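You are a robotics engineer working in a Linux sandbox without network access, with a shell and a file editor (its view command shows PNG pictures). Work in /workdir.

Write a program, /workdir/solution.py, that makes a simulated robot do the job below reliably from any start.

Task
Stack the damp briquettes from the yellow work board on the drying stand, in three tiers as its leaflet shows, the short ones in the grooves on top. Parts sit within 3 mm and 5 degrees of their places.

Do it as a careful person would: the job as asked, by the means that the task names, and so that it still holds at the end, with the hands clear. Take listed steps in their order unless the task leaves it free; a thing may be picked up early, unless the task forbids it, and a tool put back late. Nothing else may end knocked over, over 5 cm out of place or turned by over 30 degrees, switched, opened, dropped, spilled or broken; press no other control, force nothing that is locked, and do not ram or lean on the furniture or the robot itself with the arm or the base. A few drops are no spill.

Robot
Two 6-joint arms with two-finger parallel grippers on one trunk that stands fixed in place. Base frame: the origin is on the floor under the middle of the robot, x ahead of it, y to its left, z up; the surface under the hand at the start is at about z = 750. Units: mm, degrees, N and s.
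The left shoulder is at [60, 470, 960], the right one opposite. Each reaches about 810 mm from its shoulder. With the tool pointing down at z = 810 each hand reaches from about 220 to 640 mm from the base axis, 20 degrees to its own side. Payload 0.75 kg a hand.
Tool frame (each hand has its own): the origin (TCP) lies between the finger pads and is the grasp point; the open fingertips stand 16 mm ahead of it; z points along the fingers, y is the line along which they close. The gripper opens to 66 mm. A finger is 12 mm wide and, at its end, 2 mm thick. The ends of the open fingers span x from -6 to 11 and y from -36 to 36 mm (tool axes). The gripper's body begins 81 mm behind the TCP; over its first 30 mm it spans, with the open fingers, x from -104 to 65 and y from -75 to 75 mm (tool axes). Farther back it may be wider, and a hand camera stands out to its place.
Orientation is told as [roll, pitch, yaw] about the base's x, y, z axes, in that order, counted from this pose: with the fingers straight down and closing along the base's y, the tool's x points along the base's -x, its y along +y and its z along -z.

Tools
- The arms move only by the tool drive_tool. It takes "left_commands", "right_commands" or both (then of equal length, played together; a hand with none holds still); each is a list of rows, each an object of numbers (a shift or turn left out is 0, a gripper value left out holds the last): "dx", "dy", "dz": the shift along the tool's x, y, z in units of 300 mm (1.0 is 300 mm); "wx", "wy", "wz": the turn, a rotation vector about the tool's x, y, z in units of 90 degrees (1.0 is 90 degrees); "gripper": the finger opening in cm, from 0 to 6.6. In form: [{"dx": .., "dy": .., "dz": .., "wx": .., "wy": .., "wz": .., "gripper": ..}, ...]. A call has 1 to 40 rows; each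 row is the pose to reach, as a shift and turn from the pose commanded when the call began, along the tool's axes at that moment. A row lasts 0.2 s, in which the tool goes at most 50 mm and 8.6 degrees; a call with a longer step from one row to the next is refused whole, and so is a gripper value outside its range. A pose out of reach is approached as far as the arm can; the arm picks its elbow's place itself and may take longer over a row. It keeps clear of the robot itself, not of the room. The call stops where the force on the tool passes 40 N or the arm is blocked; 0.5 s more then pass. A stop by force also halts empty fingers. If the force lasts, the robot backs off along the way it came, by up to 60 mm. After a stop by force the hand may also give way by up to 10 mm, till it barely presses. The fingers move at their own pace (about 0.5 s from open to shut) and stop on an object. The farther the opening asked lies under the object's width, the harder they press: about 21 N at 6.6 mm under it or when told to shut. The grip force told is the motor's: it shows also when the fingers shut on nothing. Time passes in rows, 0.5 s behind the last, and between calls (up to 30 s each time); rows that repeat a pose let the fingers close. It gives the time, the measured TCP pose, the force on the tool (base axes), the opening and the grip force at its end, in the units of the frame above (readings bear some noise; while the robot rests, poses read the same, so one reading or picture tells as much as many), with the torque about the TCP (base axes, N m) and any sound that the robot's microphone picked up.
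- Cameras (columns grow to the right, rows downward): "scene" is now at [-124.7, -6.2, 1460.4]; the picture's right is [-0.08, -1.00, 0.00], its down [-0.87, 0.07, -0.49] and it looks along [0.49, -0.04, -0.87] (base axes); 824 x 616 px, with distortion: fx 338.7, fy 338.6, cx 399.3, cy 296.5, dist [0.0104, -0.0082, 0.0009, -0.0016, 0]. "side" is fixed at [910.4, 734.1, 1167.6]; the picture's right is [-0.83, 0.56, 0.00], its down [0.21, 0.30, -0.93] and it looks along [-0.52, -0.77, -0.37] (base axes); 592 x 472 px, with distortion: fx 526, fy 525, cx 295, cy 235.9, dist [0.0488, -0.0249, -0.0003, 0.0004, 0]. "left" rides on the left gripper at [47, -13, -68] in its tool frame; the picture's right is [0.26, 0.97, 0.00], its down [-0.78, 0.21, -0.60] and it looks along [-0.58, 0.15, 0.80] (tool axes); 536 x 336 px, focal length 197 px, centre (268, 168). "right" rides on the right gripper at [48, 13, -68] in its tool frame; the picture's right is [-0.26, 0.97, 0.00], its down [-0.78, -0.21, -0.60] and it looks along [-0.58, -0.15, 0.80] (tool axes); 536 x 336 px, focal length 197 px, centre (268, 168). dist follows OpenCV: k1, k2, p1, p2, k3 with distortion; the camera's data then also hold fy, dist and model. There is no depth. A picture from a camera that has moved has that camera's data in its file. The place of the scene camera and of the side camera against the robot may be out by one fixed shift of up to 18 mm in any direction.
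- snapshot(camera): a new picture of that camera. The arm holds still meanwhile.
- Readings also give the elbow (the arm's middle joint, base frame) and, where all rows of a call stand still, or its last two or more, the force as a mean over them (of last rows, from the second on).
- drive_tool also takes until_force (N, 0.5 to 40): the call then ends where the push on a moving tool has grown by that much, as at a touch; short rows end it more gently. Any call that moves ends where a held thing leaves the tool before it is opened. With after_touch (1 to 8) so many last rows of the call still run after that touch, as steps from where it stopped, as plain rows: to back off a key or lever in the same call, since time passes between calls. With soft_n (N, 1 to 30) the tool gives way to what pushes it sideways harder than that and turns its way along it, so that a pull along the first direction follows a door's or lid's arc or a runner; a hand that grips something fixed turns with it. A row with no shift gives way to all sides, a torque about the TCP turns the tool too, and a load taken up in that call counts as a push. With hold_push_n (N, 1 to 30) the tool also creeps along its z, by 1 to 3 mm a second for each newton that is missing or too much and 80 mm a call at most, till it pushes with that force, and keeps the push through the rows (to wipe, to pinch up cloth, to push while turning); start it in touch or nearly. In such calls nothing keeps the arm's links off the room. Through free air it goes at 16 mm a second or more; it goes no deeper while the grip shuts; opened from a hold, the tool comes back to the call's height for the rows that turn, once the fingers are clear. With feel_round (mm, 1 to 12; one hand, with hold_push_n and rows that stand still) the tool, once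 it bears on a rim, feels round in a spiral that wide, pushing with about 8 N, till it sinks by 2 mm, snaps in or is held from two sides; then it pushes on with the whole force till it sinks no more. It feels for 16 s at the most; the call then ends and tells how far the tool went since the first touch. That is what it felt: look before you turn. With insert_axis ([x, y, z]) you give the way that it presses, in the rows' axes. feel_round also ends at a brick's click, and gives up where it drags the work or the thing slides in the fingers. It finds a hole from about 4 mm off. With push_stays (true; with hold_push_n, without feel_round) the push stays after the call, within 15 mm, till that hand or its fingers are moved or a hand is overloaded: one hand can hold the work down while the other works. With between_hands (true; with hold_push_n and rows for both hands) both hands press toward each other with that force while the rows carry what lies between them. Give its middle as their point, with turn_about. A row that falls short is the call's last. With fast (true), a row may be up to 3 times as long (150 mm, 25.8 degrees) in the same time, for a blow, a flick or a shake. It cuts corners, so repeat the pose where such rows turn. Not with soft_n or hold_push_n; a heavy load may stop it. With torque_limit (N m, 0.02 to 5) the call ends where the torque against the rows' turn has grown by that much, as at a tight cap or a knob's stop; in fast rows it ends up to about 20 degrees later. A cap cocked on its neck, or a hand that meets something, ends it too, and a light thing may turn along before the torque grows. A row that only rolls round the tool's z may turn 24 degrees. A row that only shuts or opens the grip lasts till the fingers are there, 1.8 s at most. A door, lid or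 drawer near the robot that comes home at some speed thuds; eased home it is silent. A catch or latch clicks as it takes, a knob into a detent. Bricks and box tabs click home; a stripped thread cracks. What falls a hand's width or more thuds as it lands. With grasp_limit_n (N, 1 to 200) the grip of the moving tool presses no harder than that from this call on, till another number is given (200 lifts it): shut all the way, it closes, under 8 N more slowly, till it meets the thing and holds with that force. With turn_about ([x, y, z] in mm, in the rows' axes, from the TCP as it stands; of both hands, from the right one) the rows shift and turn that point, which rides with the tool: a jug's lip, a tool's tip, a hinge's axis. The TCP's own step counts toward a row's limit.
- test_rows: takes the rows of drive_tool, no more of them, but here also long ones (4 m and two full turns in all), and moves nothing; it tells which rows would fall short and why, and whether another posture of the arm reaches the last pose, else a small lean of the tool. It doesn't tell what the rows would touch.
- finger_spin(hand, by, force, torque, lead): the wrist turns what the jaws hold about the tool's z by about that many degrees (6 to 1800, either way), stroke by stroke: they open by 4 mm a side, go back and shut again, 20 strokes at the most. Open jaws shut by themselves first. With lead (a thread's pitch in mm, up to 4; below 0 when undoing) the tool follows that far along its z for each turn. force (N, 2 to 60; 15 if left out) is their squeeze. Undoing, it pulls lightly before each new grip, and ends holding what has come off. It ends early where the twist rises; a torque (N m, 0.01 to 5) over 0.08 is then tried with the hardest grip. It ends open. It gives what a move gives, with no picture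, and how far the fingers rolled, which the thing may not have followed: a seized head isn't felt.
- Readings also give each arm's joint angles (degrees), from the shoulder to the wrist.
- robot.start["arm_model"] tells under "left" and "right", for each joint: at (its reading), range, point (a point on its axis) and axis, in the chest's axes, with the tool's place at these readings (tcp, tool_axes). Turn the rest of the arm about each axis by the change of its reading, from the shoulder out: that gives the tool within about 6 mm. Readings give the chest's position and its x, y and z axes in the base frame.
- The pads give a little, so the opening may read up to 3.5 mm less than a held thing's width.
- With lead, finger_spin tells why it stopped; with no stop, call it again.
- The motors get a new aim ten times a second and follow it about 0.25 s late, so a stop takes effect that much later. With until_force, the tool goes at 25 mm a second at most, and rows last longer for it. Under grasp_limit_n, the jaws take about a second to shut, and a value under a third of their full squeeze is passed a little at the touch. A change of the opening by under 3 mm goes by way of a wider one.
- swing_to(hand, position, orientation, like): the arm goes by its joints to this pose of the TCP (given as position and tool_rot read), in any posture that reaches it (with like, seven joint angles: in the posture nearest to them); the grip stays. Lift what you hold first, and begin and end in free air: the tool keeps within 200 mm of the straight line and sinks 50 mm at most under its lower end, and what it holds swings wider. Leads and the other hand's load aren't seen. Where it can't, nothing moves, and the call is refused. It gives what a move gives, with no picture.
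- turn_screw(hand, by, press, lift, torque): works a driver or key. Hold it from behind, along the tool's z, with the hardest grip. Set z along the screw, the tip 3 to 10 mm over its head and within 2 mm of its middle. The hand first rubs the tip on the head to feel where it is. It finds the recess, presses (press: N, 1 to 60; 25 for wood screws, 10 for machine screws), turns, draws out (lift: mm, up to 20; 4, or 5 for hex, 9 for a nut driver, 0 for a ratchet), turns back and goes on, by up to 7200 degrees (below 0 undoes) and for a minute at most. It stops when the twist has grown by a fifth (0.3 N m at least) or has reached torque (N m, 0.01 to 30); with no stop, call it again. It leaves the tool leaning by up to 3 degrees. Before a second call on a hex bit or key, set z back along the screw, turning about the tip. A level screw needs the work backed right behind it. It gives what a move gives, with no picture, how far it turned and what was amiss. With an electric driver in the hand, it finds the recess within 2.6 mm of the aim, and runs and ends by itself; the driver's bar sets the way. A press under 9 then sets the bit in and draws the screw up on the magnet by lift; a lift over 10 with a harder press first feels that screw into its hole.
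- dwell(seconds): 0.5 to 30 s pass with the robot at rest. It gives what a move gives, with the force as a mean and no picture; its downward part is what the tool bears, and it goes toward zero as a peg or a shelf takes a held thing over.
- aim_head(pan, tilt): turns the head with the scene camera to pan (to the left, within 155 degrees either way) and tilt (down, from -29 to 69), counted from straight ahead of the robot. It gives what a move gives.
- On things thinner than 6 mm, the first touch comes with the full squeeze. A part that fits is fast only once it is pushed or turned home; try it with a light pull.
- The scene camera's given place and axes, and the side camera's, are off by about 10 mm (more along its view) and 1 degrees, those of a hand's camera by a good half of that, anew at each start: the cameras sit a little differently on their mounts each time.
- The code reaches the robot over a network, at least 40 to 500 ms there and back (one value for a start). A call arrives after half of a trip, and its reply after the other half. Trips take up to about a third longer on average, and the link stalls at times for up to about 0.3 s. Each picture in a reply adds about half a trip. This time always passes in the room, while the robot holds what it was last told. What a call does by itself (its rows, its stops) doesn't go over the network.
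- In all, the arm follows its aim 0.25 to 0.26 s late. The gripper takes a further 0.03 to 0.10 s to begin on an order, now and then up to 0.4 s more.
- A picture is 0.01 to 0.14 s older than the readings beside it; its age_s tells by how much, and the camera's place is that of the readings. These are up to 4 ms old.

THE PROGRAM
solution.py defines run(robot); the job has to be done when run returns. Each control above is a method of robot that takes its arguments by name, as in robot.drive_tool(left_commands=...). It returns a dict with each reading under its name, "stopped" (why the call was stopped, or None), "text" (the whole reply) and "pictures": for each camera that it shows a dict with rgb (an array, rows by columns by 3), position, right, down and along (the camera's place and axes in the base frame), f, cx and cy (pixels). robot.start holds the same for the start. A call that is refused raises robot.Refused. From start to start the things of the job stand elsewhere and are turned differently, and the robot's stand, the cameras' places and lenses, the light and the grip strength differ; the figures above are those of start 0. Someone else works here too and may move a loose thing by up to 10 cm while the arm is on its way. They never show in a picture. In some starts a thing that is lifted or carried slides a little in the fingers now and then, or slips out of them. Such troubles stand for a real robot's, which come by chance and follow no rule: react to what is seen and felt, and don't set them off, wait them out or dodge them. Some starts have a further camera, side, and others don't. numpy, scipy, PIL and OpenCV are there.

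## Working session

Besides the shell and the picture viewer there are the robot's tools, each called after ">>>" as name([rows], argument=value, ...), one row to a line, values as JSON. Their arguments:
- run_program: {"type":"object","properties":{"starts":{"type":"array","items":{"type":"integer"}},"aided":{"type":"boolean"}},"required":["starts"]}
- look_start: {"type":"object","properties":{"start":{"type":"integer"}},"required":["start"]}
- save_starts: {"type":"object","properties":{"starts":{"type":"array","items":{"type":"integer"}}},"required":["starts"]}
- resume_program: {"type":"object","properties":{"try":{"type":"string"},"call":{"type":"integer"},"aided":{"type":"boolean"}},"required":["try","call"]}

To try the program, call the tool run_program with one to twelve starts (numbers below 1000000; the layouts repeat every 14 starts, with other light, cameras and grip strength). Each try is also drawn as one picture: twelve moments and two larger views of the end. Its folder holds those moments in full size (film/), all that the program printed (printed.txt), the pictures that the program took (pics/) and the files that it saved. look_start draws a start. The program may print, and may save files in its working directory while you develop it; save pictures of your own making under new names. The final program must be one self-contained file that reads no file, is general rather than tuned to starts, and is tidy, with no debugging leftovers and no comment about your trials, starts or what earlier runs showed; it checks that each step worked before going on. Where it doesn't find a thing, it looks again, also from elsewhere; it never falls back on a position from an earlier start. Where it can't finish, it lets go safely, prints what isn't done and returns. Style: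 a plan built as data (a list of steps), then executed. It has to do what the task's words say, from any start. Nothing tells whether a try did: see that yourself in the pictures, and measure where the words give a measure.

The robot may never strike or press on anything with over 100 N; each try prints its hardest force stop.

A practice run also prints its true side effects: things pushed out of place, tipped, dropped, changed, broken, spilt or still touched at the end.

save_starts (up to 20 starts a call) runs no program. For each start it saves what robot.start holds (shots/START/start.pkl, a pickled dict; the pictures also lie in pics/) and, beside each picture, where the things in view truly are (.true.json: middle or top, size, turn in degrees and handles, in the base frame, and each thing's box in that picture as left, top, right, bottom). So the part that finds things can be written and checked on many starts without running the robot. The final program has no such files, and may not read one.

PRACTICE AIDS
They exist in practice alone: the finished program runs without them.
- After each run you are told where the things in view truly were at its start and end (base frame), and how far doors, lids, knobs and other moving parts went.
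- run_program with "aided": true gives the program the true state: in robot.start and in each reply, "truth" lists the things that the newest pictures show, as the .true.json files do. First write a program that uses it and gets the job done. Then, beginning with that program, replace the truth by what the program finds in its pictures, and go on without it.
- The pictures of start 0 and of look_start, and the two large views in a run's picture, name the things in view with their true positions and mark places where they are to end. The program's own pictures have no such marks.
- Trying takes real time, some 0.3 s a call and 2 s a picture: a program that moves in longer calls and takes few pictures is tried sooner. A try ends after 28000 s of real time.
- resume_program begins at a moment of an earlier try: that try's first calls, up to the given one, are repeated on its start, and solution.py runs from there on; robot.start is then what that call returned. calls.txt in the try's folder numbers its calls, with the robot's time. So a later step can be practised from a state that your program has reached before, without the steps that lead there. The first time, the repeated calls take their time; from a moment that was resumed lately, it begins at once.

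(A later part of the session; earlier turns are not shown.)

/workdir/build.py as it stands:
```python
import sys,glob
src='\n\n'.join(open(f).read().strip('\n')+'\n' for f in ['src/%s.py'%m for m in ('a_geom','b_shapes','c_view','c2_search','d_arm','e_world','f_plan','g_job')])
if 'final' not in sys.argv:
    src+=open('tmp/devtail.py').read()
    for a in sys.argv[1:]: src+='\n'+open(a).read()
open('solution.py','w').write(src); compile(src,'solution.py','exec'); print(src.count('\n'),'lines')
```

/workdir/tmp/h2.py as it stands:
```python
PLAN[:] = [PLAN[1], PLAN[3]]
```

```bash
cd /workdir && cat src/d_arm.py
```

```text
# ---------------------------------------------------------------- an arm's kinematics, and the errors of its readings

STRAIGHTEST = 16.0     # the elbow stays bent by at least this much
JOINT_AXES = np.array([Z, Y, Y, Z, Y, Z])


class Linkage:
    """Waist, shoulder, elbow and a three-joint wrist. With all joints at zero the arm would point straight up."""

    def __init__(self, start, hand):
        model = start["arm_model"][hand]
        real = [i for i, axis in enumerate(model["axis"]) if any(axis)]
        chest = pose(start["chest position"], np.array(start["chest axes"], float).T)
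        _, self.shoulder, elbow, _, wrist, _ = apply(chest, np.array(model["point"])[real])
        tool = chest @ pose(model["tcp"], np.array(model["tool_axes"]).T)
        self.upper, self.fore, self.hand = size(elbow - self.shoulder), size(wrist - elbow), size(tool[:3, 3] - wrist)
        zeros = (self.solve(tool) - np.array(model["at"])[real]) * JOINT_AXES[:, 1]
        self.low, self.high = np.array(model["range"])[real].T + zeros

    def links(self, joints):
        """The pose of the far end of each link. The last one is the tool's."""
        T, links = pose(self.shoulder), []
        for k, length in enumerate((0, self.upper, self.fore, 0, 0, self.hand)):
            T = T @ turned(JOINT_AXES[k], joints[..., k]) @ pose(length * Z)
            links.append(T)
        return links

    def forward(self, joints):
        return self.links(joints)[-1]

    def solve(self, T, straightest=0.0):
        """The joints for a pose of the tool. Where that is too far, the wrist stops short of it."""
        x, y, z = np.moveaxis(T[..., :3, 3] - self.hand * T[..., :3, 2] - self.shoulder, -1, 0)
        cosine = (x * x + y * y + z * z - self.upper ** 2 - self.fore ** 2) / (2 * self.upper * self.fore)
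        waist, elbow = np.arctan2(y, x), np.arccos(np.clip(cosine, -1, np.cos(np.radians(straightest))))
        shoulder = (np.arctan2(np.hypot(x, y), z)
                    - np.arctan2(self.fore * np.sin(elbow), self.upper + self.fore * np.cos(elbow)))
        M = turn(Y, -np.degrees(shoulder + elbow)) @ turn(Z, -np.degrees(waist)) @ T[..., :3, :3]
        wrist = (np.arctan2(M[..., 1, 2], M[..., 0, 2]), np.arccos(np.clip(M[..., 2, 2], -1, 1)),
                 np.arctan2(M[..., 2, 1], -M[..., 2, 0]))
        return np.degrees(np.stack([waist, shoulder, elbow, *wrist], -1))

    @staticmethod
    def loads(joints):
        """How hard gravity turns each joint, as a share of the most that it could."""
        _, shoulder, elbow, roll, pitch, _ = np.moveaxis(np.radians(joints), -1, 0)
        out, up = np.sin(shoulder + elbow), np.cos(shoulder + elbow)
        return np.stack([0 * out, (np.sin(shoulder) + out) / 2, out, -out * np.sin(roll) * np.sin(pitch),
                         out * np.cos(roll) * np.cos(pitch) + up * np.sin(pitch), 0 * out], -1)

    def divide(self, corners, mm, degrees):
        """Postures from the first to the last of these, in steps of the tool no longer than that."""
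        path = [corners[0]]
        for a, b in zip(corners[:-1], corners[1:]):
            tools = self.forward(np.linspace(a, b, 9))
            steps = np.linalg.norm(step_between(tools[:-1], tools[1:]).reshape(-1, 2, 3), axis=-1)
            path += list(np.linspace(a, b, 2 + int(8 * (steps / (mm, degrees)).max()))[1:])


class Calibration:
    """Where the tool truly is in the world for given joint readings, learnt from pictures by a Kalman filter."""

    SPREAD = np.array([0.7, 0.7, 0.5, 1.6, 1.8, 2.6,       # the joints' zeros
                       0.0, 0.3, 0.9, 1.1, 1.0, 0.0,       # how far they give under load
                       15., 15., 6.0, 0.5, 0.5, 1.0,       # the robot against the world frame, about MIDDLE
                       0.8, 0.8, 0.8, 0.3, 0.3, 0.3,       # the tool against the wrist
                       0.9, 0.9, 0.9, 0.2, 0.2, 0.2])      # the rest, which holds only nearby
    MIDDLE = pose((400, 0, BOARD_TOP))

    def __init__(self, linkage):
        self.linkage, self.errors, self.doubt = linkage, np.zeros(30), np.diag(self.SPREAD ** 2)

    def split(self, errors):
        zeros, give, base, hand, rest = np.split(errors, 5, -1)
        return zeros, give, self.MIDDLE @ step_pose(base) @ inverse(self.MIDDLE), step_pose(hand + rest)

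    def links(self, joints, errors=None):
        zeros, give, base, hand = self.split(self.errors if errors is None else errors)
        links = [base @ T for T in self.linkage.links(joints + zeros + give * self.linkage.loads(joints))]
        return links[:-1] + [links[-1] @ hand]

    def forward(self, joints, errors=None):
        return self.links(joints, errors)[-1]

    def solve(self, T):
        zeros, give, base, hand = self.split(self.errors)
        bent = self.linkage.solve(inverse(base) @ T @ inverse(hand), STRAIGHTEST + zeros[2] + give[2]) - zeros
        return bent - give * self.linkage.loads(bent - give * self.linkage.loads(bent))

    def rates(self, joints):
        """How the tool steps along its own axes for a unit of each error."""
        nudged = self.forward(joints, self.errors + np.eye(30) * 1e-3)
        return step_of(inverse(self.forward(joints)) @ nudged).T / 1e-3

    def tool_doubt(self, joints):
        rates = self.rates(joints)
        return rates @ self.doubt @ rates.T

    def correct(self, joints, step, doubt_left):
        """Take in that the tool was seen that step away from where it was believed to be."""
        before = self.tool_doubt(joints)
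        gain = self.doubt @ self.rates(joints).T @ inverse(before)
        self.errors = self.errors + gain @ step
        self.doubt = self.doubt - gain @ (before - doubt_left) @ gain.T

    def age(self, mm):
        """The tool has gone so far, and what held nearby fades."""
        keep = np.r_[np.ones(24), np.full(6, np.exp(-mm / 300))]
        fresh = 1 - keep ** 2 + np.r_[np.zeros(24), np.full(6, 0.05)]
        self.errors, self.doubt = self.errors * keep, self.doubt * np.outer(keep, keep) + np.diag(fresh * self.SPREAD ** 2)


# ---------------------------------------------------------------- driving an arm

ROW_KEYS, ROW_UNITS = ("dx", "dy", "dz", "wx", "wy", "wz"), np.array([300, 300, 300, 90, 90, 90])
OPEN = 66.0


class Arm:
    """One arm, with its camera and what it holds. Friction is met by aiming each joint past its goal."""

    def __init__(self, robot, name):
        self.robot, self.name = robot, name
        self.linkage = Linkage(robot.start, name)
        self.calibration = Calibration(self.linkage)
        self.lags = np.array([[-0.1, 0.3, 0.0, -0.2, -0.25, -0.2],      # reading less aim, after turning forward
                              [0.1, 1.7, 0.9, 0.2, 0.3, 0.2]])          # and after turning back
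        self.held = self.in_hand = self.grip_used = self.joints = None
        self.read(robot.start)
        self.aim = self.linkage.forward(self.joints)
        self.mount = inverse(self.aim) @ View(robot.start["pictures"][name]).pose

    @property
    def tool(self):
        return self.calibration.forward(self.joints)

    def fingers(self):
        return [Body(FINGERS[side], self.tool @ pose(Y * side * self.width / 2)) for side in (-1, 1)]

    def read(self, reply):
        axes = Rotation.from_euler("xyz", reply[self.name + "_tool_rot"], degrees=True).as_matrix() @ DOWN
        reading = pose(reply[self.name + "_position"], axes)
        if self.joints is not None:
            step = step_between(self.linkage.forward(self.joints), reading)
            self.calibration.age(size(step[:3]) + 3 * size(step[3:]))
        self.joints, self.width = self.linkage.solve(reading), reply[self.name + "_gripper_width"]
        if self.held is not None:
            self.held.pose = self.tool @ self.in_hand
            if self.width < 8:
                self.held = None

    def send(self, aims, opening=None, **options):
        """Run through these poses, given as the robot would read them. Tells why it was stopped, if it was."""
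        rows = [dict(zip(ROW_KEYS, map(float, step / ROW_UNITS))) for step in step_of(inverse(self.aim) @ aims)]
        if opening is not None:
            rows[0]["gripper"] = min(opening, OPEN) / 10
        reply = self.robot.drive_tool(**{self.name + "_commands": rows}, **options)
        self.aim = aims[-1]
        self.read(reply)
        return reply["stopped"]

    def take_aim(self):
        """Make the pose that the robot commands known again. Only for free air."""
        self.aim = self.linkage.forward(self.joints - self.lags.mean(0))
        angles = Rotation.from_matrix(self.aim[:3, :3] @ DOWN).as_euler("xyz", degrees=True)
        self.read(self.robot.swing_to(hand=self.name, position=self.aim[:3, 3].tolist(), orientation=angles.tolist()))

    def follow(self, aims, opening=None, **options):
        """Run through these aims for the joints. After a stop, rise clear and give up."""
        aims, held = self.linkage.divide([self.linkage.solve(self.aim), *aims], 48, 8.3)[1:], self.held
        for part in np.array_split(aims, 1 + len(aims) // 21):
            stopped = self.send(self.linkage.forward(part), opening, **options)
            stopped = stopped or (self.held is not held and "its fingers are empty")
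            if stopped:
                self.aim = self.linkage.forward(self.joints)
                self.send(shifted(self.aim, np.outer([25, 50], Z)))
                self.take_aim()
                raise Trouble(f"the {self.name} arm was stopped: {stopped}")

    def drive(self, path, opening=None, free=True):
        """Lead the joints through these postures. In free air, learn how far they lag behind their aims."""
        steps = np.diff([self.joints, *path], axis=0)
        sense, aims = np.zeros(6), []
        for joints, step in zip(path, steps):
            sense = np.where(np.abs(step) > 0.01, np.sign(step), sense)
            aims.append(joints - self.lags.mean(0) - sense * (self.lags[0] - self.lags[1]) / 2)
        self.follow(aims + aims[-1:], opening)
        if free:
            surprise = (self.joints - path[-1]) * np.abs(sense)
            shared = np.minimum(np.abs(steps).sum(0) / 40, 0.5)
            self.lags += surprise * np.where([sense > 0, sense < 0], 0.9, shared)
            self.lags[0], self.lags[1] = np.minimum(self.lags[0], self.lags[1]), np.maximum(self.lags[0], self.lags[1])

    def travel(self, corners, opening=None):
        """Go through these postures, easing off at the end."""
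        path = self.linkage.divide([self.joints, *corners], 42, 7.5)
        self.drive([*path[1:-1], *(path[-1] + (path[-2] - path[-1]) * share for share in (0.35, 0.08, 0))], opening)

    def glide(self, T, pace=10.0, free=True):
        """Go to a pose in a straight line, pace mm a row."""
        here = self.tool
        step = step_of(inverse(here) @ T)
        rows = 1 + int(max(size(step[:3]), 3 * size(step[3:])) / pace)
        shares = np.r_[np.arange(1, rows), rows - 0.25, rows] / rows
        self.drive(self.calibration.solve(here @ step_pose(np.outer(shares, step))), free=free)

    def settle(self, T, tolerance, tries=3):
        """Trim the pose till it is within the tolerance of T, sparing the joints with most friction."""
        for _ in range(tries):
            miss = step_between(self.tool, T) / tolerance
            if np.abs(miss).max() <= 1:
                return
            ease = np.array([1.0, 0.4, 0.4, 1.0, 1.0, 1.0])
            nudged = self.calibration.forward(self.joints + np.diag(ease) * 1e-3)
            rates = (step_between(self.tool, nudged) / 1e-3 / tolerance).T
            change = ease * np.linalg.solve(rates.T @ rates + 0.5 * np.eye(6), rates.T @ miss)
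            self.drive([self.joints + np.where(np.abs(change) > 0.025, change, 0)])

    def grip(self, opening, force=200):
        """Move the fingers, with the joints left at ease."""
        self.follow([self.joints - self.lags.mean(0)] * (3 if opening else 6), opening, grasp_limit_n=force)

    def snapshot(self):
        view = View(self.robot.snapshot(camera=self.name)["pictures"][self.name])
        view.pose = self.tool @ self.mount
        return view
```

```bash
cd /workdir && cat src/e_world.py src/f_plan.py
```

```text
# ---------------------------------------------------------------- what lies where

COUNTS = {LONG: 12, SHORT: 3, RAIL: 4}
ON_FEET = np.eye(4)
ON_SIDE = pose((0, -35, 13), turn(X, -90))       # a rail that lies on its side, in the frame of its footprint
FLAT = np.array([5, 5, 0.01, 0.01, 0.01, 3])     # slack of a thing that can only slide about
SEARCHED_MARGIN = 190                            # parts are looked for up to this far off the board


def upright(body):
    """Whether a part rests the way it is to be stacked."""
    return body.pose[2, 2] > 0.9 if body.shape is RAIL else abs(body.pose[2, 0]) < 0.5


class World:
    """The fixtures and the parts, as far as they have been seen."""

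    def __init__(self, view):
        yellow, orange = view.likeness(YELLOW), view.likeness(ORANGE)
        board = find_one(view, np.maximum(yellow, 0) - np.maximum(orange, 0), BOARD, BOARD_TOP,
                         range(-90, 90, 10), near=np.array([450, 0]), within=400)
        if board is None or board.fill < 0.15:
            raise Trouble("the work board is not in view")
        self.board, self.table = Body(BOARD, board.pose), Body(TABLE, shifted(board.pose, (TABLE_TOP - BOARD_TOP) * Z))
        self.platform, self.parts = Body(PLATFORM, pose()), []
        self.stand = Body(STAND, self.find_stand(view))
        self.clutter = []
        self.level(view, (24, 10, 5), 2.5)
        self.clutter = self.find_clutter(view)
        self.survey(view)
        self.level(view, (5, 4), 1)

    @property
    def bodies(self):
        return [self.stand, self.board, self.table, self.platform] + self.clutter + self.parts

    def loose(self, shape=None):
        return [p for p in self.parts if p.place is None and shape in (None, p.shape)]

    def missing(self, shape):
        return COUNTS[shape] - sum(p.shape is shape for p in self.parts)

    def find_stand(self, view):
        image = np.maximum(view.likeness(BLUE), 0) - np.maximum(view.likeness(YELLOW), 0)
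        stand = find_one(view, image, STAND, BOARD_TOP, range(-180, 0, 10), near=self.board.at, within=250)
        if stand is None or stand.fill < 0.1:
            raise Trouble("the drying stand is not in view")
        return stand.pose

    def level(self, view, spans, scale):
        """Set the camera's height and tilt by the board and what stands on it."""
        self.board.slack = self.stand.slack = FLAT * scale
        self.give_slack(self.parts)
        fit(view, self.bodies, [self.stand, self.board] + self.parts, np.diag([0, 0, 6, 0.6, 0.6, 0]) ** 2 * scale ** 2,
            pose(self.board.at), spans=spans)
        self.board.slack = self.stand.slack = None
        self.table.pose = shifted(self.board.pose, (TABLE_TOP - BOARD_TOP) * Z)

    def find_clutter(self, view):
        """The leaflet, and a bin at each end of the board where there is no bare table."""
        clutter, orange = [], view.likeness(ORANGE)
        for side in (-1, 1):
            strip = apply(self.board.pose, [(x, side * (BOARD_HALF[1] + y), -9) for x in range(-150, 151, 30)
                                            for y in (40, 70, 100)])
            if (view.sample(orange, view.project(strip)[None]) > 0).mean() < 0.1:
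                clutter.append(Body(BIN, self.table.pose @ pose((0, side * (BOARD_HALF[1] + 160), 0))))
        white = view.likeness(WHITE)
        white[:] = np.maximum(white, 0) - np.maximum(orange, 0) * 2
        leaflet = find_one(view, white, LEAFLET, TABLE_TOP, range(-60, 61, 10), near=self.board.at, within=900)
        return clutter + ([Body(LEAFLET, leaflet.pose)] if leaflet is not None and leaflet.fill > 0.4 else [])

    def over_board(self, points, margin=0.0):
        return (np.abs(apply(inverse(self.board.pose), points)[..., :2]) < BOARD_HALF + margin).all(-1)

    def resting(self, shape, spot, angle, stance=ON_FEET):
        """The pose of a part that rests on the board, on the table or across the board's edge."""
        along = np.array([-PEG_AT, PEG_AT]) if shape is RAIL else np.linspace(-1, 1, 9) * shape.corners[:, 0].max()
        level = pose((*spot[:2], 0), turn(Z, angle))
        ground = np.where(self.over_board(apply(level, np.outer(along, X))), BOARD_TOP, TABLE_TOP)
        slopes = np.linspace(-0.25, 0.25, 51)
        heights = (ground - np.outer(slopes, along)).max(1) + np.abs(slopes)
        k = heights.argmin()
        lean = pose((0, 0, heights[k] + (0 if shape is RAIL else RADIUS)), turn(Y, -np.degrees(slopes[k])))
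        return level @ lean @ stance

    def give_slack(self, parts):
        """Loose parts may slide; at the board's edge they may also lean."""
        for part in parts:
            corners = apply(part.pose, part.shape.hull.corners)
            at_edge = self.over_board(corners, 6).any() and not self.over_board(corners).all()
            rise, lean = (2.5, 4) if at_edge or self.on_stand(part) else (0.4, 0.4)
            part.pivot = pose()
            if part.place is not None:
                part.slack = np.array([0.7, 0.7, 0.7, 0.5, 0.3, 0.3] if part.shape is RAIL else [2, 2, 0.5, 0.01, 0.5, 2])
            elif part.shape is not RAIL:
                part.slack = np.array([4, 4, rise, 0.01, lean, 4])
            elif upright(part):
                part.slack = np.array([4, 4, rise, lean, lean / 4, 2])
            else:
                part.slack = np.array([4, rise, 4, lean + 2, 2, lean / 4])

    def unexplained(self, view, material, others):
        """Where the picture shows this material, other than on things that are known."""
        image = view.likeness(material)
        for body in others:
            if body.shape not in (BOARD, TABLE):
                blank(view, image, body)
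        return image

    def spots(self, view, image, height, pitch):
        """Points of a grid over the work area round which the image marks something."""
        far = BOARD_HALF + SEARCHED_MARGIN
        grid = np.mgrid[-far[0]:far[0]:pitch, -far[1]:far[1]:pitch].reshape(2, -1).T
        grid = apply(self.board.pose, np.c_[grid, np.full(len(grid), height)])
        pixels = view.project(grid[:, None] + np.mgrid[-4:5, -4:5, 0:1].reshape(3, -1).T * pitch / 8)
        solid = cv2.erode((image > 0).astype(np.float32), None)
        return grid[(view.sample(solid, pixels) * view.shows(pixels)).sum(1) > 2]

    def settled(self, view, find, stance):
        """A found part, moved along the line of sight to where it can rest."""
        middle = find.shape.corners.mean(0)
        pixel = view.project(apply(find.pose, middle))[None]
        above = apply(stance, middle)[2] + (0 if find.shape is RAIL else RADIUS)
        spot = view.onto(pixel, BOARD_TOP + above)[0]
        if not self.over_board(spot):
            spot = view.onto(pixel, TABLE_TOP + above)[0]
        spot -= turn(Z, heading(find.pose)) @ apply(stance, middle)
        return Body(find.shape, self.resting(find.shape, spot, heading(find.pose), stance))

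    def on_stand(self, part):
        """Whether a part lies on the stand or on the stack, in its place or not."""
        return (np.abs(apply(inverse(self.stand.pose), part.at)[:2]) < STAND.corners[:, :2].max(0)).all()

    def in_work_area(self, points):
        beyond = np.maximum(np.abs(apply(inverse(self.board.pose), points)[..., :2]) - BOARD_HALF, 0)
        return np.linalg.norm(beyond, axis=-1) < SEARCHED_MARGIN

    def has_room(self, part):
        """Whether a part would not stick deep in something that is known."""
        others = [b for b in self.bodies if b is not part and b.shape not in (BOARD, TABLE, LEAFLET)]
        return (gaps(apply(part.pose, part.shape.probes), others) < -4).mean() < 0.08

    def admit(self, view, finds, stance, covers):
        """Fit new finds to the picture's edges, and keep those that bear that out."""
        new = [self.settled(view, find, stance) for find in finds]
        if new:
            self.give_slack(new)
            fit(view, self.bodies + covers + new, new, spans=(10, 5, 4))
        for part in new:
            if part.support > 0.5 and part.seen > 8 and self.in_work_area(part.at) and self.has_room(part):
                self.parts.append(part)

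    def discover(self, view, shapes, material, headings, stance, covers):
        """Add the parts of these shapes that the picture shows and that are not yet known."""
        image = self.unexplained(view, material, self.bodies + covers)
        guesses = [(shape, self.resting(shape, spot, angle, stance))
                   for spot in self.spots(view, image, RADIUS, 70) for shape in shapes for angle in headings]
        self.admit(view, search(view, image, guesses, 40, 0.45), stance, covers)

    def discover_standing_rails(self, view, covers):
        """Add a rail between each two pegs, dark reddish spots on wood, that have wood between them."""
        wood = self.unexplained(view, WOOD, self.bodies + covers)
        width = int(22 * view.f[0] / size(view.pose[:3, 3] - self.stand.at)) | 1
        green, disc = view.rgb[..., 1], cv2.getStructuringElement(cv2.MORPH_ELLIPSE, (width, width))
        dip = cv2.GaussianBlur(cv2.morphologyEx(green, cv2.MORPH_CLOSE, disc) - green, (0, 0), width / 8)
        marked = (dip == cv2.dilate(dip, disc)) & (dip > 0.3 * green) & (tint_of(view.rgb)[..., 0] > 0.07)
        marked &= cv2.blur(np.maximum(wood, 0), (width, width)) > 0.15
        pegs = view.onto(np.argwhere(marked)[:, ::-1], BOARD_TOP + TIER + 5)
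        templates = []
        for a, b in itertools.combinations(pegs[self.in_work_area(pegs)], 2):
            if abs(size(b - a) - 2 * PEG_AT) < 12:
                angle = np.degrees(np.arctan2(b[1] - a[1], b[0] - a[0]))
                templates.append(Template(view, RAIL, pose((a + b) / 2 - (TIER + 5) * Z, turn(Z, angle)), 3))
        finds = []
        while templates and len(finds) < self.missing(RAIL):
            find = max((t.best(wood) for t in templates), key=lambda f: f.score)
            if find.fill < 0.1:
                break
            finds.append(find)
            blank(view, wood, find, grow=0)
            templates = [t for t in templates if np.abs(apply(inverse(find.pose), t.pose[:3, 3])[:2] / (200, 22)).max() > 1]
        self.admit(view, finds, ON_FEET, covers)

    def survey(self, view, covers=(), held=()):
        """Follow the loose parts, forget those that are gone, and add those that are new."""
        loose, covers = [p for p in self.loose() if not self.on_stand(p) and p not in held], list(covers)
        if loose:
            self.give_slack(loose)
            fit(view, self.bodies + covers, loose, spans=(6, 4))
            self.parts = [p for p in self.parts if p not in loose or p.support > 0.45 or p.seen < 8]
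        self.add_new(view, covers)

    def add_new(self, view, covers):
        if self.missing(RAIL) > 0:
            self.discover_standing_rails(view, covers)
        if self.missing(RAIL) > 0:
            self.discover(view, [RAIL], WOOD, range(-180, 180, 6), ON_SIDE, covers)
        self.discover(view, [LONG, SHORT], COAL, range(-90, 90, 12), ON_FEET, covers)
# ---------------------------------------------------------------- ways to hold a part

# The tool's pose in the part's frame and the fingers' widths, shut and open. Only a firm grip will do for stacking.
Grip = namedtuple("Grip", "pose width opening cost firm", defaults=[True])
PITCHES = range(-60, 61, 15)
RELEASE_ROOM = 8.0                                 # how far the fingers open to let go


def grip_pose(point, axes, ahead):
    """The tool with the middle line of its fingers through a point, which lies so far ahead of the TCP."""
    return pose(point, axes @ DOWN) @ pose((-3.8, 0, -ahead))


def side_grips(shifts, cost=0.0):
    """Grips round a briquette. The shallower ones let the hand lean farther sideways."""
    return [Grip(grip_pose(X * shift, turn(Y, pitch), ahead), 2 * RADIUS, opening,
                 cost + (pitch / 50) ** 2 + (shift / 17) ** 2 + extra)
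            for shift in shifts for pitch in PITCHES for ahead, opening, extra in ((5, 48, 0), (9, 45, 1), (13, 42, 4))]


def beam_grips():
    """Grips on a rail's beam: flat on a tooth, or, to reach farther, leaning on two edges in a notch."""
    flat = [Grip(grip_pose((shift, 0, 52), turn(Y, pitch), 3), 14, 32, (pitch / 50) ** 2 + (shift / 35) ** 2)
            for shift in (-NOTCH_PITCH, 0, NOTCH_PITCH) for pitch in PITCHES]
    return flat + [Grip(grip_pose((shift, 0, 51), turn(X, roll) @ turn(Y, pitch), 2), 17.5, 40, 4 + (pitch / 50) ** 2, False)
                   for shift in (-NOTCH_PITCH / 2, NOTCH_PITCH / 2) for pitch in PITCHES[1:-1] for roll in (-36, 36)]


def leg_grips():
    """Grips on a rail's leg from under the beam. With these a rail can be turned about its length."""
    return [Grip(grip_pose((PEG_AT, -np.sign(lean) * 3, 20), turn(X, lean) @ turn(Z, spin), 6), 26, 42, 8, False)
            for lean in (-135, -115, -90, -55, -45, 45, 55, 90, 115, 135) for spin in (-90, 90)]


GRIPS = {LONG: side_grips((-30, -15, 0, 15, 30)),
         SHORT: [Grip(grip_pose(0 * X, turn(Z, 90), 6), 52, OPEN, 0)] + side_grips((0,), 3),
         RAIL: beam_grips() + leg_grips()}
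ROLLS = np.array([0, -12, 12, -24, 24, -33, 33, -41, 41, -48, 48])
TURNS = np.array([turned(Z, flip) @ turned(X, roll) for roll in ROLLS for flip in (0, 180)])
TURN_COSTS = np.repeat((ROLLS / 25) ** 2, 2)       # turns leave a briquette as it is; only the first two a rail

# ---------------------------------------------------------------- keeping clear of things

FINGER_POINTS = np.vstack([np.linspace(s.corners[:4], s.corners[4:], 5).reshape(-1, 3) for s in FINGERS[1].solids[:2]]
                          + [[(x, y, z) for x in (-25, 22) for y in (10, 34) for z in (-55, -75)]])
HAND_BALLS = np.array([(x, y, -96, 19) for x in (-16, 16) for y in (-58, -29, 0, 29, 58)]
                      + [(-83, 0, -108, 29), (-50, 0, -112, 25), (52, 0, -75, 26), (0, 0, -135, 36), (0, 0, -180, 42)])


def finger_points(tools, opening):
    points = FINGER_POINTS + Y * opening / 2
    return apply(tools, np.vstack([points, points * (1, -1, 1)]))


def arm_balls(arm, joints):
    """Middles and radii of balls that cover the gripper's body and the arm, for each posture."""
    shoulder, elbow, wrist, _, _, tool = arm.calibration.links(joints)
    limbs = [np.linspace(a[:, :3, 3], b[:, :3, 3], 9, axis=1)[:, 1:] for a, b in ((shoulder, elbow), (elbow, wrist))]
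    return np.concatenate([apply(tool, HAND_BALLS[:, :3]), *limbs], 1), np.r_[HAND_BALLS[:, 3], np.full(16, 36)]


def least_gaps(points, bodies, radii=0.0):
    """For each row of points, the least gap."""
    radii = np.broadcast_to(radii, points.shape[:2]).ravel()
    return gaps(points.reshape(-1, 3), bodies, radii, enough=25.0).reshape(points.shape[:2]).min(1)


def strain(arm, joints):
    """How awkward postures are: endless beyond the joints' ranges."""
    _, _, elbow, roll, pitch, spin = np.moveaxis(joints, -1, 0)
    spare = np.minimum(joints - arm.linkage.low, arm.linkage.high - joints).min(-1)
    cost = (np.maximum(58 - elbow, 0) / 18) ** 2 + (np.maximum(35 - pitch, 0) / 12) ** 2
    cost += (np.maximum(8 - spare, 0) / 4) ** 2 + (roll / 70) ** 2 + (spin / 150) ** 2
    return np.where((spare > 1) & (elbow > STRAIGHTEST + 3) & (pitch > 14) & (np.abs(roll) < 110), cost, np.inf)


def crowding(arm, tool, opening, bodies):
    """How cramped it is to come to a pose along the fingers. These may graze the ground and nudge a loose briquette."""
    tools = tool @ pose(np.outer([0, -12, -30, -60], Z))
    middles, radii = arm_balls(arm, arm.calibration.solve(tools))
    body_gap = least_gaps(middles, bodies, radii).min()
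    points, cost = finger_points(tools, opening), max(14 - body_gap, 0) / 5
    ground = [b for b in bodies if b.shape in (BOARD, TABLE)]
    soft = [b for b in bodies if b.shape in (LONG, SHORT) and b.place is None]
    for group, least in ((ground, -1.5), (soft, -6), ([b for b in bodies if b not in ground + soft], 1)):
        gap = least_gaps(points, group).min()
        cost += 0.6 * max(4 - gap, 0) if gap > least and body_gap > 4 else np.inf
    return cost


def route(arm, goal, bodies, opening, margin=14.0):
    """Postures that lead clear of everything to the goal posture, as low as may be."""
    def raised(joints, height):
        return arm.calibration.solve(shifted(arm.calibration.forward(joints), height * Z)) if height else joints

    best, best_lack = None, 6.0
    for up, down in sorted(itertools.product((0, 30, 60, 100, 150, 210), repeat=2), key=sum):
        corners = [arm.joints, raised(arm.joints, up), raised(goal, down), goal]
        path = arm.linkage.divide(corners, 18, 6)
        tools = arm.calibration.forward(path)
        points = finger_points(tools, opening)
        if arm.held is not None:
            points = np.concatenate([points, apply(tools @ arm.in_hand, arm.held.shape.probes)], 1)
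        middles, radii = arm_balls(arm, path)
        gap = np.minimum(least_gaps(points, bodies), least_gaps(middles, bodies, radii))
        gone = np.r_[0, np.linalg.norm(np.diff(points, axis=0), axis=-1).max(1).cumsum()]
        lack = (np.minimum(margin, np.minimum(gap[0] + gone / 8, gap[-1] + (gone[-1] - gone) / 8)) - gap).max()
        if lack < 1.5:
            return corners[1:]
        if lack < best_lack:
            best, best_lack = corners[1:], lack
    if best is None:
        raise Trouble(f"the {arm.name} arm has no free way")
    return best


# ---------------------------------------------------------------- choosing part, hand, grip and stopovers

Hold = namedtuple("Hold", "arm grip turn target")     # the tool is at the target's pose @ turn @ grip.pose
STOPOVER_COST = 4.0


class Options:
    """What it costs to have each hand, with each grip, at each of some resting poses."""

    def __init__(self, targets, ways, turns, bodies):
        self.targets, self.ways, self.bodies = targets, ways, bodies
        self.grips = TURNS[:turns] @ np.array([grip.pose for _, grip in ways])[:, None]
        own = TURN_COSTS[:turns] + np.array([grip.cost / 2 for _, grip in ways])[:, None]
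        if turns > 2:
            tips = np.array([finger_points(tools, grip.opening) for tools, (_, grip) in zip(self.grips, ways)])
            own[tips[..., 2].min(-1) < -RADIUS - 1.5] = np.inf
        self.cost = np.tile(own, (len(targets), 1, 1))
        self.cost[np.outer([t.place is not None for t in targets], [not grip.firm for _, grip in ways]) > 0] = np.inf
        for arm in {arm for arm, _ in ways}:
            its = np.isfinite(own) & np.array([a is arm for a, _ in ways])[:, None]
            for cost, target in zip(self.cost, targets):
                cost[its] += strain(arm, arm.calibration.solve(target.pose @ self.grips[its]))
        self.checked, self.best = set(), self.cost.min(2)

    def hold(self, target, way):
        return Hold(*self.ways[way], TURNS[self.cost[target, way].argmin()], self.targets[target])

    def confirm(self, target, way):
        """Add what it costs to get the hand in there. True if that changed nothing."""
        index = target, way, self.cost[target, way].argmin()
        if index in self.checked:
            return True
        arm, grip = self.ways[way]
        others = [b for b in self.bodies if b is not self.targets[target]]
        extra = crowding(arm, self.targets[target].pose @ self.grips[index[1:]], grip.opening, others)
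        self.checked.add(index)
        self.cost[index] += extra
        self.best[target, way] = self.cost[target, way].min()
        return extra == 0


def cheapest_chain(sources, spots, places):
    """The holds of the cheapest way from a source to a place, with up to two stopovers, and its cost."""
    for _ in range(3000):
        to_go, onward = [places.best.min(0)], []
        for _ in range(2 if spots.targets else 0):
            onward.append((spots.best + to_go[-1]).min(1) + STOPOVER_COST)
            to_go.append(np.minimum(to_go[-1], (spots.best + onward[-1][:, None]).min(0)))
        totals = sources.best + to_go[-1]
        if not np.isfinite(totals.min()):
            break
        source, way = np.unravel_index(totals.argmin(), totals.shape)
        chain = [(sources, source, way)]
        for level in reversed(range(len(onward))):
            if to_go[level + 1][way] < to_go[level][way]:
                spot = (spots.best[:, way] + onward[level]).argmin()
                chain.append((spots, spot, way))
                way = (spots.best[spot] + to_go[level]).argmin()
                chain.append((spots, spot, way))
        chain.append((places, places.best[:, way].argmin(), way))
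        if all([options.confirm(target, way) for options, target, way in chain]):
            return [options.hold(target, way) for options, target, way in chain], totals.min()
    return None, np.inf


def free_spots(world, shape, bodies, lying=False):
    """Poses on the board where a part may be set down for a while."""
    grid = np.mgrid[30 - BOARD_HALF[0]:BOARD_HALF[0]:36, 30 - BOARD_HALF[1]:BOARD_HALF[1]:40, 0:1].reshape(3, -1).T
    stances = [pose(RADIUS * Z)] if shape is not RAIL else [ON_FEET, ON_SIDE] if lying else [ON_FEET]
    stances = [turned(Z, angle) @ T for T in stances for angle in range(0, 360 if T is ON_SIDE else 180, 30)]
    poses = (world.board.pose @ pose(grid)[:, None] @ np.array(stances)).reshape(-1, 4, 4)
    poses = poses[world.over_board(apply(poses, shape.hull.corners), -8).all(1)]
    others = [b for b in bodies if b.shape not in (BOARD, TABLE)]
    poses = poses[least_gaps(apply(poses, shape.probes[::3]), others) > 20]
    return [Body(shape, T) for T in np.random.default_rng(0).permutation(poses)[:300]]


def plan_transfer(world, arms, parts, targets, bodies):
    """The holds by which one of these parts gets to one of these targets, or None. A held part starts from the hand."""
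    shape, holder = parts[0].shape, next((arm for arm in arms if arm.held is parts[0]), None)
    ways, turns = [(arm, grip) for arm in arms for grip in GRIPS[shape]], 2 if shape is RAIL else len(TURNS)
    if holder is not None:
        firm = holder.grip_used.firm or holder.width < 14.5
        ways.append((holder, Grip(inverse(holder.in_hand), holder.width, holder.width + RELEASE_ROOM, 0, firm)))
    sources = Options(parts, ways, turns, bodies)
    if holder is not None:
        sources.best[0] = np.r_[np.full(len(ways) - 1, np.inf), 0]
        sources.checked.update((0, len(ways) - 1, k) for k in range(turns))
    bodies = [b for b in bodies if len(parts) > 1 or b is not parts[0]]
    ends = Options(targets, ways, min(turns, 14), bodies)
    chain, cost = cheapest_chain(sources, Options([], ways, 2, bodies), ends)
    if cost > STOPOVER_COST + 3:
        spots = free_spots(world, shape, bodies, lying=not all(map(upright, parts)))
        chain, cost = cheapest_chain(sources, Options(spots, ways, min(turns, 10), bodies), ends)
    return chain
```

```bash
cd /workdir && cat src/g_job.py
```

```text
# ---------------------------------------------------------------- the plan (places in the stand's frame)

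Step = namedtuple("Step", "name shape places")


def tier(k):
    return [pose((x * NOTCH_PITCH, 0, FIRST_TIER + k * TIER + RADIUS), turn(Z, 90)) for x in (-1.5, -0.5, 0.5, 1.5)]


def rails(k):
    return [pose((0, y * RAIL_GAP, FIRST_TIER + k * TIER)) for y in (-0.5, 0.5)]


def grooves(*numbers):
    rise = np.sqrt((2 * RADIUS) ** 2 - (NOTCH_PITCH / 2) ** 2)
    return [shifted(tier(2)[k], (NOTCH_PITCH / 2, 0, rise)) for k in numbers]


PLAN = [Step("first tier", LONG, tier(0)),
        Step("first pair of rails", RAIL, rails(0)),
        Step("second tier", LONG, tier(1)),
        Step("second pair of rails", RAIL, rails(1)),
        Step("third tier", LONG, tier(2)),
        Step("middle groove", SHORT, grooves(1)),
        Step("outer grooves", SHORT, grooves(0, 2))]

# ---------------------------------------------------------------- carrying it out

PARKING = {"left": pose((260, 620, 1080), DOWN), "right": pose((240, -620, 1100), DOWN)}
HEAD = dict(pan=5, tilt=54)
SQUEEZE = {LONG: 16, SHORT: 16, RAIL: 200}                  # N; the damp ones are held gently
ROUGH = np.array([1.2, 1.2, 1.5, 2.0, 2.0, 1.5])            # tolerances: mm along x, y, z and degrees about them
FINE = np.array([0.5, 0.5, 0.9, 0.8, 0.8, 0.4])
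SEATED = (2.2, 4.0)                                         # mm and degrees from its place that a stacked part may sit


def misfit(part, place):
    """How far a part is from a place, in mm and degrees. It may lie either way round, and a briquette rolled."""
    off = inverse(place) @ part.pose
    cosine = abs(off[0, 0]) if part.shape is not RAIL else min(abs(off[0, 0]), off[2, 2])
    return np.array([size(off[:3, 3]), np.degrees(np.arccos(min(cosine, 1)))])


class Job:
    def __init__(self, robot):
        self.robot, self.world, self.eye, self.carried = robot, None, None, None
        self.arms = [Arm(robot, name) for name in PARKING]

    # ------------------------------------------------------------ looking

    def scene_view(self):
        view = View(self.robot.snapshot(camera="scene")["pictures"]["scene"])
        view.pose = view.pose if self.eye is None else self.eye
        return view

    def survey(self):
        for arm in self.arms:
            self.park(arm)
        self.world.survey(self.scene_view(), held=[arm.held for arm in self.arms])

    def look(self, arm, spans, view=None):
        """Fit what is near the hand to a picture of its camera, which also tells where the hand truly is."""
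        view, world, tool = view or arm.snapshot(), self.world, arm.tool
        near = [p for p in world.parts if size(p.at - tool[:3, 3]) < 240]
        world.give_slack(near)
        world.board.slack, fingers = FLAT / 4, arm.fingers()
        if arm.held is not None:
            closing = np.abs(arm.in_hand[1, :3])
            arm.held.slack = np.r_[2.5 - 2.1 * closing, (0.8 if arm.grip_used.firm else 3) + 2.2 * closing]
            arm.held.slack[3] *= 1 if arm.held.shape is RAIL else 0.01
            arm.held.pivot = pose(inverse(arm.in_hand)[:3, 3] * (arm.held.shape is RAIL))
            near += [arm.held] * (arm.held not in near)
        wanted = [world.stand, world.board] + near
        before = [body.pose for body in wanted]
        step, doubt = fit(view, world.bodies + fingers, wanted, arm.calibration.tool_doubt(arm.joints), tool,
                          fingers + [p for p in near if p is arm.held], spans)
        world.board.slack = None
        matched = sum(b.support * b.seen for b in wanted) > 0.45 * sum(b.seen for b in wanted)
        for body, T in zip(wanted, before):
            if not matched or (body.support < 0.5 and body is not arm.held):
                body.pose = T
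        if not matched:
            raise Trouble(f"the {arm.name} hand's picture does not show what was expected")
        arm.calibration.correct(arm.joints, step, doubt)
        if arm.held is not None:
            self.find_in_hand(arm, view)
        return view

    def find_in_hand(self, arm, view):
        """Note how the held part sits between the fingers. If it has shifted there, seek it first."""
        part = arm.held
        if part.support < 0.6:
            start, axis = arm.tool @ arm.in_hand, inverse(arm.in_hand)[:3, 1]
            moves = [np.zeros(6)] + [np.r_[X * mm, 0 * X] for mm in (-16, -8, 8, 16)]
            moves += [np.r_[0 * X, axis * degrees] for degrees in (-20, -10, 10, 20)]
            moves += [np.r_[0 * X, X * degrees] for degrees in (-36, -24, -12, 12, 24, 36) if not arm.grip_used.firm]
            guesses = [start @ part.pivot @ step_pose(move) @ inverse(part.pivot) for move in moves]
            choose(view, self.world.bodies + arm.fingers(), part, [(part.shape, T) for T in [part.pose] + guesses])
        arm.in_hand = inverse(arm.tool) @ part.pose

    def identify(self, arm, view, part):
        """Make sure from close by whether a briquette is a long or a short one, and where it begins."""
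        others = [(shape, part.pose @ pose(X * mm)) for shape in (LONG, SHORT) for mm in (-15.5, 15.5)]
        self.world.give_slack([part])
        choose(view, self.world.bodies + arm.fingers(), part, [(part.shape, part.pose)] + others)

    def search(self, shape):
        """Look over the work area with the hands' cameras till a loose part of this shape is found."""
        world = self.world
        doubtful = [p.at for p in world.loose() if shape is not RAIL and world.missing(p.shape) < 0]
        grid = [(x, y, 0) for y in (0, 230, -230, -420) for x in (60, 230, -110)]
        for point in doubtful + list(apply(world.board.pose, grid)):
            arm = min(self.arms, key=lambda a: size(a.linkage.shoulder - point))
            try:
                self.clear_way_for(arm)
                self.go(arm, self.viewpoint(arm, point, 190), OPEN)
                view = self.look(arm, (14, 6, 4))
            except Trouble:
                continue
            for part in [p for p in world.loose() if p.shape is not RAIL and p.seen > 30]:
                self.identify(arm, view, part)
            if not world.loose(shape):
                world.add_new(view, arm.fingers())
            if world.loose(shape):
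                return
        raise Trouble(f"no further {shape.name} is to be seen")

    def viewpoint(self, arm, point, distance):
        """An easy posture in which the hand's camera sees a point."""
        aside = unit(np.cross(Z, arm.linkage.shoulder - point))
        leans, yaws = np.arange(0, 50, 5), np.arange(-90, 91, 30)
        tools = pose(point) @ turned(aside, leans)[:, None] @ turned(Z, yaws) @ pose(distance * Z, DOWN)
        joints = arm.calibration.solve(tools)
        cost = strain(arm, joints) + (leans[:, None] / 25) ** 2
        return joints.reshape(-1, 6)[cost.argmin()]

    def calibrate(self, arm):
        """Find the camera on the hand by the fingers' outline, and the hand in the world by the stand."""
        good = 0
        for distance, opening in ((190, OPEN), (120, 36), (240, 50), (160, OPEN), (200, 36)):
            self.go(arm, self.viewpoint(arm, self.world.stand.at, distance), opening)
            view, fingers = arm.snapshot(), arm.fingers()
            fit(view, fingers, fingers, np.diag([5, 5, 5, 0.4, 0.4, 0.4]) ** 2 / (1 + 3 * good), spans=(45, 14, 6, 4))
            if min(finger.support for finger in fingers) > 0.5:
                arm.mount = inverse(arm.tool) @ view.pose
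                try:
                    self.look(arm, (24, 8, 4) if good else (60, 24, 8, 4), view)
                    good += 1
                except Trouble as trouble:
                    print(trouble)
            if good == 2:
                return self.park(arm)
        raise Trouble(f"the {arm.name} hand's camera does not find the stand")

    # ------------------------------------------------------------ moving

    def go(self, arm, joints, opening=None):
        obstacles = [b for b in self.world.bodies if b is not arm.held]
        arm.travel(route(arm, joints, obstacles, max(arm.width, opening or 0)), opening)

    def park(self, arm):
        joints = arm.linkage.solve(PARKING[arm.name])
        if np.abs(arm.joints - joints).max() > 5:
            self.go(arm, joints)

    def clear_way_for(self, arm):
        for other in self.arms:
            if other is not arm:
                self.park(other)

    def get_ready(self):
        for arm in self.arms:
            here = arm.linkage.forward(arm.joints)
            above = shifted(here, Z * max(PARKING[arm.name][2, 3] - here[2, 3], 0))
            arm.travel([arm.linkage.solve(T, 30) for T in (above, PARKING[arm.name])], OPEN)
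            arm.take_aim()
        self.robot.aim_head(**HEAD)
        view = self.scene_view()
        self.world, self.eye = World(view), view.pose
        for arm in self.arms:
            self.calibrate(arm)

    def take(self, hold):
        """Look at a part from above, close in, grip it and lift it."""
        arm, grip, part, shape = hold.arm, hold.grip, hold.target, hold.target.shape

        def tool(back):
            return part.pose @ hold.turn @ grip.pose @ pose(-back * Z)

        self.clear_way_for(arm)
        self.go(arm, arm.calibration.solve(tool(75)), grip.opening)
        for back, spans in ((34, (22, 8, 4)), (3, (10, 5, 4))):
            view = self.look(arm, spans)
            if shape is not RAIL and back > 30:
                self.identify(arm, view, part)
            if part.support < 0.55:
                self.world.parts.remove(part)
            if part.support < 0.55 or part.shape is not shape:
                raise Trouble(f"the {shape.name} is not where it seemed to be")
            arm.glide(tool(back))
        arm.settle(tool(0), ROUGH)
        arm.grip(0, SQUEEZE[shape])
        if abs(arm.width - grip.width + 1) > (4 if grip.firm else 7):
            arm.grip(grip.opening)
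            arm.glide(tool(60))
            raise Trouble(f"the fingers did not close properly on the {shape.name}")
        arm.held, arm.in_hand, arm.grip_used = part, inverse(grip.pose), grip
        self.carried = part
        arm.glide(shifted(arm.tool, 30 * Z))
        if not grip.firm:
            self.look(arm, (14, 6, 4))

    def put(self, hold):
        """Bring the held part over its target, line it up by eye, lower it, let go and see how it sits."""
        arm, part, target = hold.arm, hold.arm.held, hold.target
        on_pegs = part.shape is RAIL and target.place is not None
        last = 19.0 if on_pegs else 1.0

        def tool(above):
            return shifted(target.pose, above * Z) @ hold.turn @ inverse(arm.in_hand)

        self.go(arm, arm.calibration.solve(tool(last + 26)))
        self.look(arm, (12, 5, 4))
        arm.glide(tool(last + 2))
        for _ in range(6):
            arm.settle(tool(last), FINE if target.place is not None else ROUGH)
            self.look(arm, (6, 4))
            if (np.abs(step_between(arm.tool, tool(last))) > 2 * (FINE if target.place is not None else ROUGH)).any():
                continue
            if not on_pegs:
                break
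            arm.glide(tool(-3), pace=6, free=False)
            self.look(arm, (10, 5, 4))
            if (misfit(part, target.pose) < (3, 2)).all():
                break
            arm.glide(tool(last + 4), free=False)
        else:
            raise Trouble(f"the {part.shape.name} could not be brought home")
        arm.held = self.carried = None
        part.pose = part.pose if part.shape is RAIL else levelled(part.pose)
        arm.grip(arm.width + RELEASE_ROOM)
        arm.glide(arm.tool @ pose(-40 * Z))
        self.look(arm, (10, 5, 4))
        if target.place is not None:
            if part.support < 0.5 or (misfit(part, target.pose) > SEATED).any():
                raise Trouble(f"the {part.shape.name} does not sit in its place")
            part.place = target.place

    # ------------------------------------------------------------ the steps

    def open_places(self, step):
        places = [Body(step.shape, self.world.stand.pose @ place, place) for place in step.places]
        return [p for p in places if not any(part.place is p.place for part in self.world.parts)]

    def plan(self, parts, targets, bodies=None):
        return plan_transfer(self.world, self.arms, parts, targets, bodies or self.world.bodies)

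    def carry(self, chain, targets):
        """Do the first stage of a chain. Where to put the part is decided anew once it is seen in the hand."""
        if chain is not None and self.carried is None:
            self.take(chain[0])
            chain = self.plan([self.carried], targets)
        if chain is None:
            raise Trouble(f"no hand can bring the {targets[0].shape.name} there")
        self.put(chain[1])

    def make_room(self, parts, places):
        """Set aside a loose part that keeps the hand from the ones that are wanted."""
        world = self.world
        fixed = [b for b in world.bodies if b not in world.loose()]
        chain = self.plan(parts, places, fixed)
        if chain is None:
            raise Trouble(f"no hand reaches a {parts[0].shape.name}")
        arm, grip, turn_, wanted = chain[0]
        tool = wanted.pose @ turn_ @ grip.pose
        blocker = max((p for p in world.loose() if p is not wanted),
                      key=lambda p: (crowding(arm, tool, grip.opening, [p]), -size(p.at - wanted.at)))
        spots = [s for s in free_spots(world, blocker.shape, world.bodies) if size(s.at - wanted.at) > 220]
        self.carry(self.plan([blocker], spots) if spots else None, spots or places)

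    def transfer(self, step):
        """Bring one part to a place of the step, or at least nearer to that."""
        world, targets = self.world, self.open_places(step)
        astray = [self.carried] if self.carried else [p for p in world.loose() if world.on_stand(p)][:1]
        if astray and astray[0].shape is not step.shape:
            targets = free_spots(world, astray[0].shape, world.bodies)
        elif not world.loose(step.shape):
            self.search(step.shape)
        parts = astray or world.loose(step.shape)
        chain = self.plan(parts, targets)
        if chain is None and not astray:
            self.make_room(parts, targets)
        else:
            self.carry(chain, targets)

    def fill(self, step):
        """Transfer parts till all places of the step are filled. Give up when that gets nowhere."""
        idle = 0
        while count := len(self.open_places(step)):
            try:
                self.survey()
                self.transfer(step)
            except Trouble as trouble:
                print(f"{step.name}: {trouble}")
                if self.carried and all(arm.held is None for arm in self.arms):
                    self.world.parts.remove(self.carried)
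                    self.carried = None
            idle = idle + 1 if len(self.open_places(step)) >= count else 0
            if idle > 6:
                raise Trouble(f"the {step.name} makes no headway")

    def finish(self):
        """Set down what is still held, and take the hands away."""
        for arm in self.arms if self.world else ():
            try:
                if arm.held is not None:
                    spots = free_spots(self.world, arm.held.shape, self.world.bodies)
                    self.carry(self.plan([arm.held], spots), spots)
                self.park(arm)
            except Trouble as trouble:
                print(trouble)


def run(robot):
    job, to_do = Job(robot), list(PLAN)
    try:
        job.get_ready()
        while to_do:
            job.fill(to_do[0])
            to_do.pop(0)
    except (Trouble, robot.Refused) as trouble:
        print(f"Stopped: {trouble}. Not done: {', '.join(step.name for step in to_do)}.")
    job.finish()
```

```bash
cd /workdir && python3 build.py tmp/h2.py
```

```text
1614 lines
```

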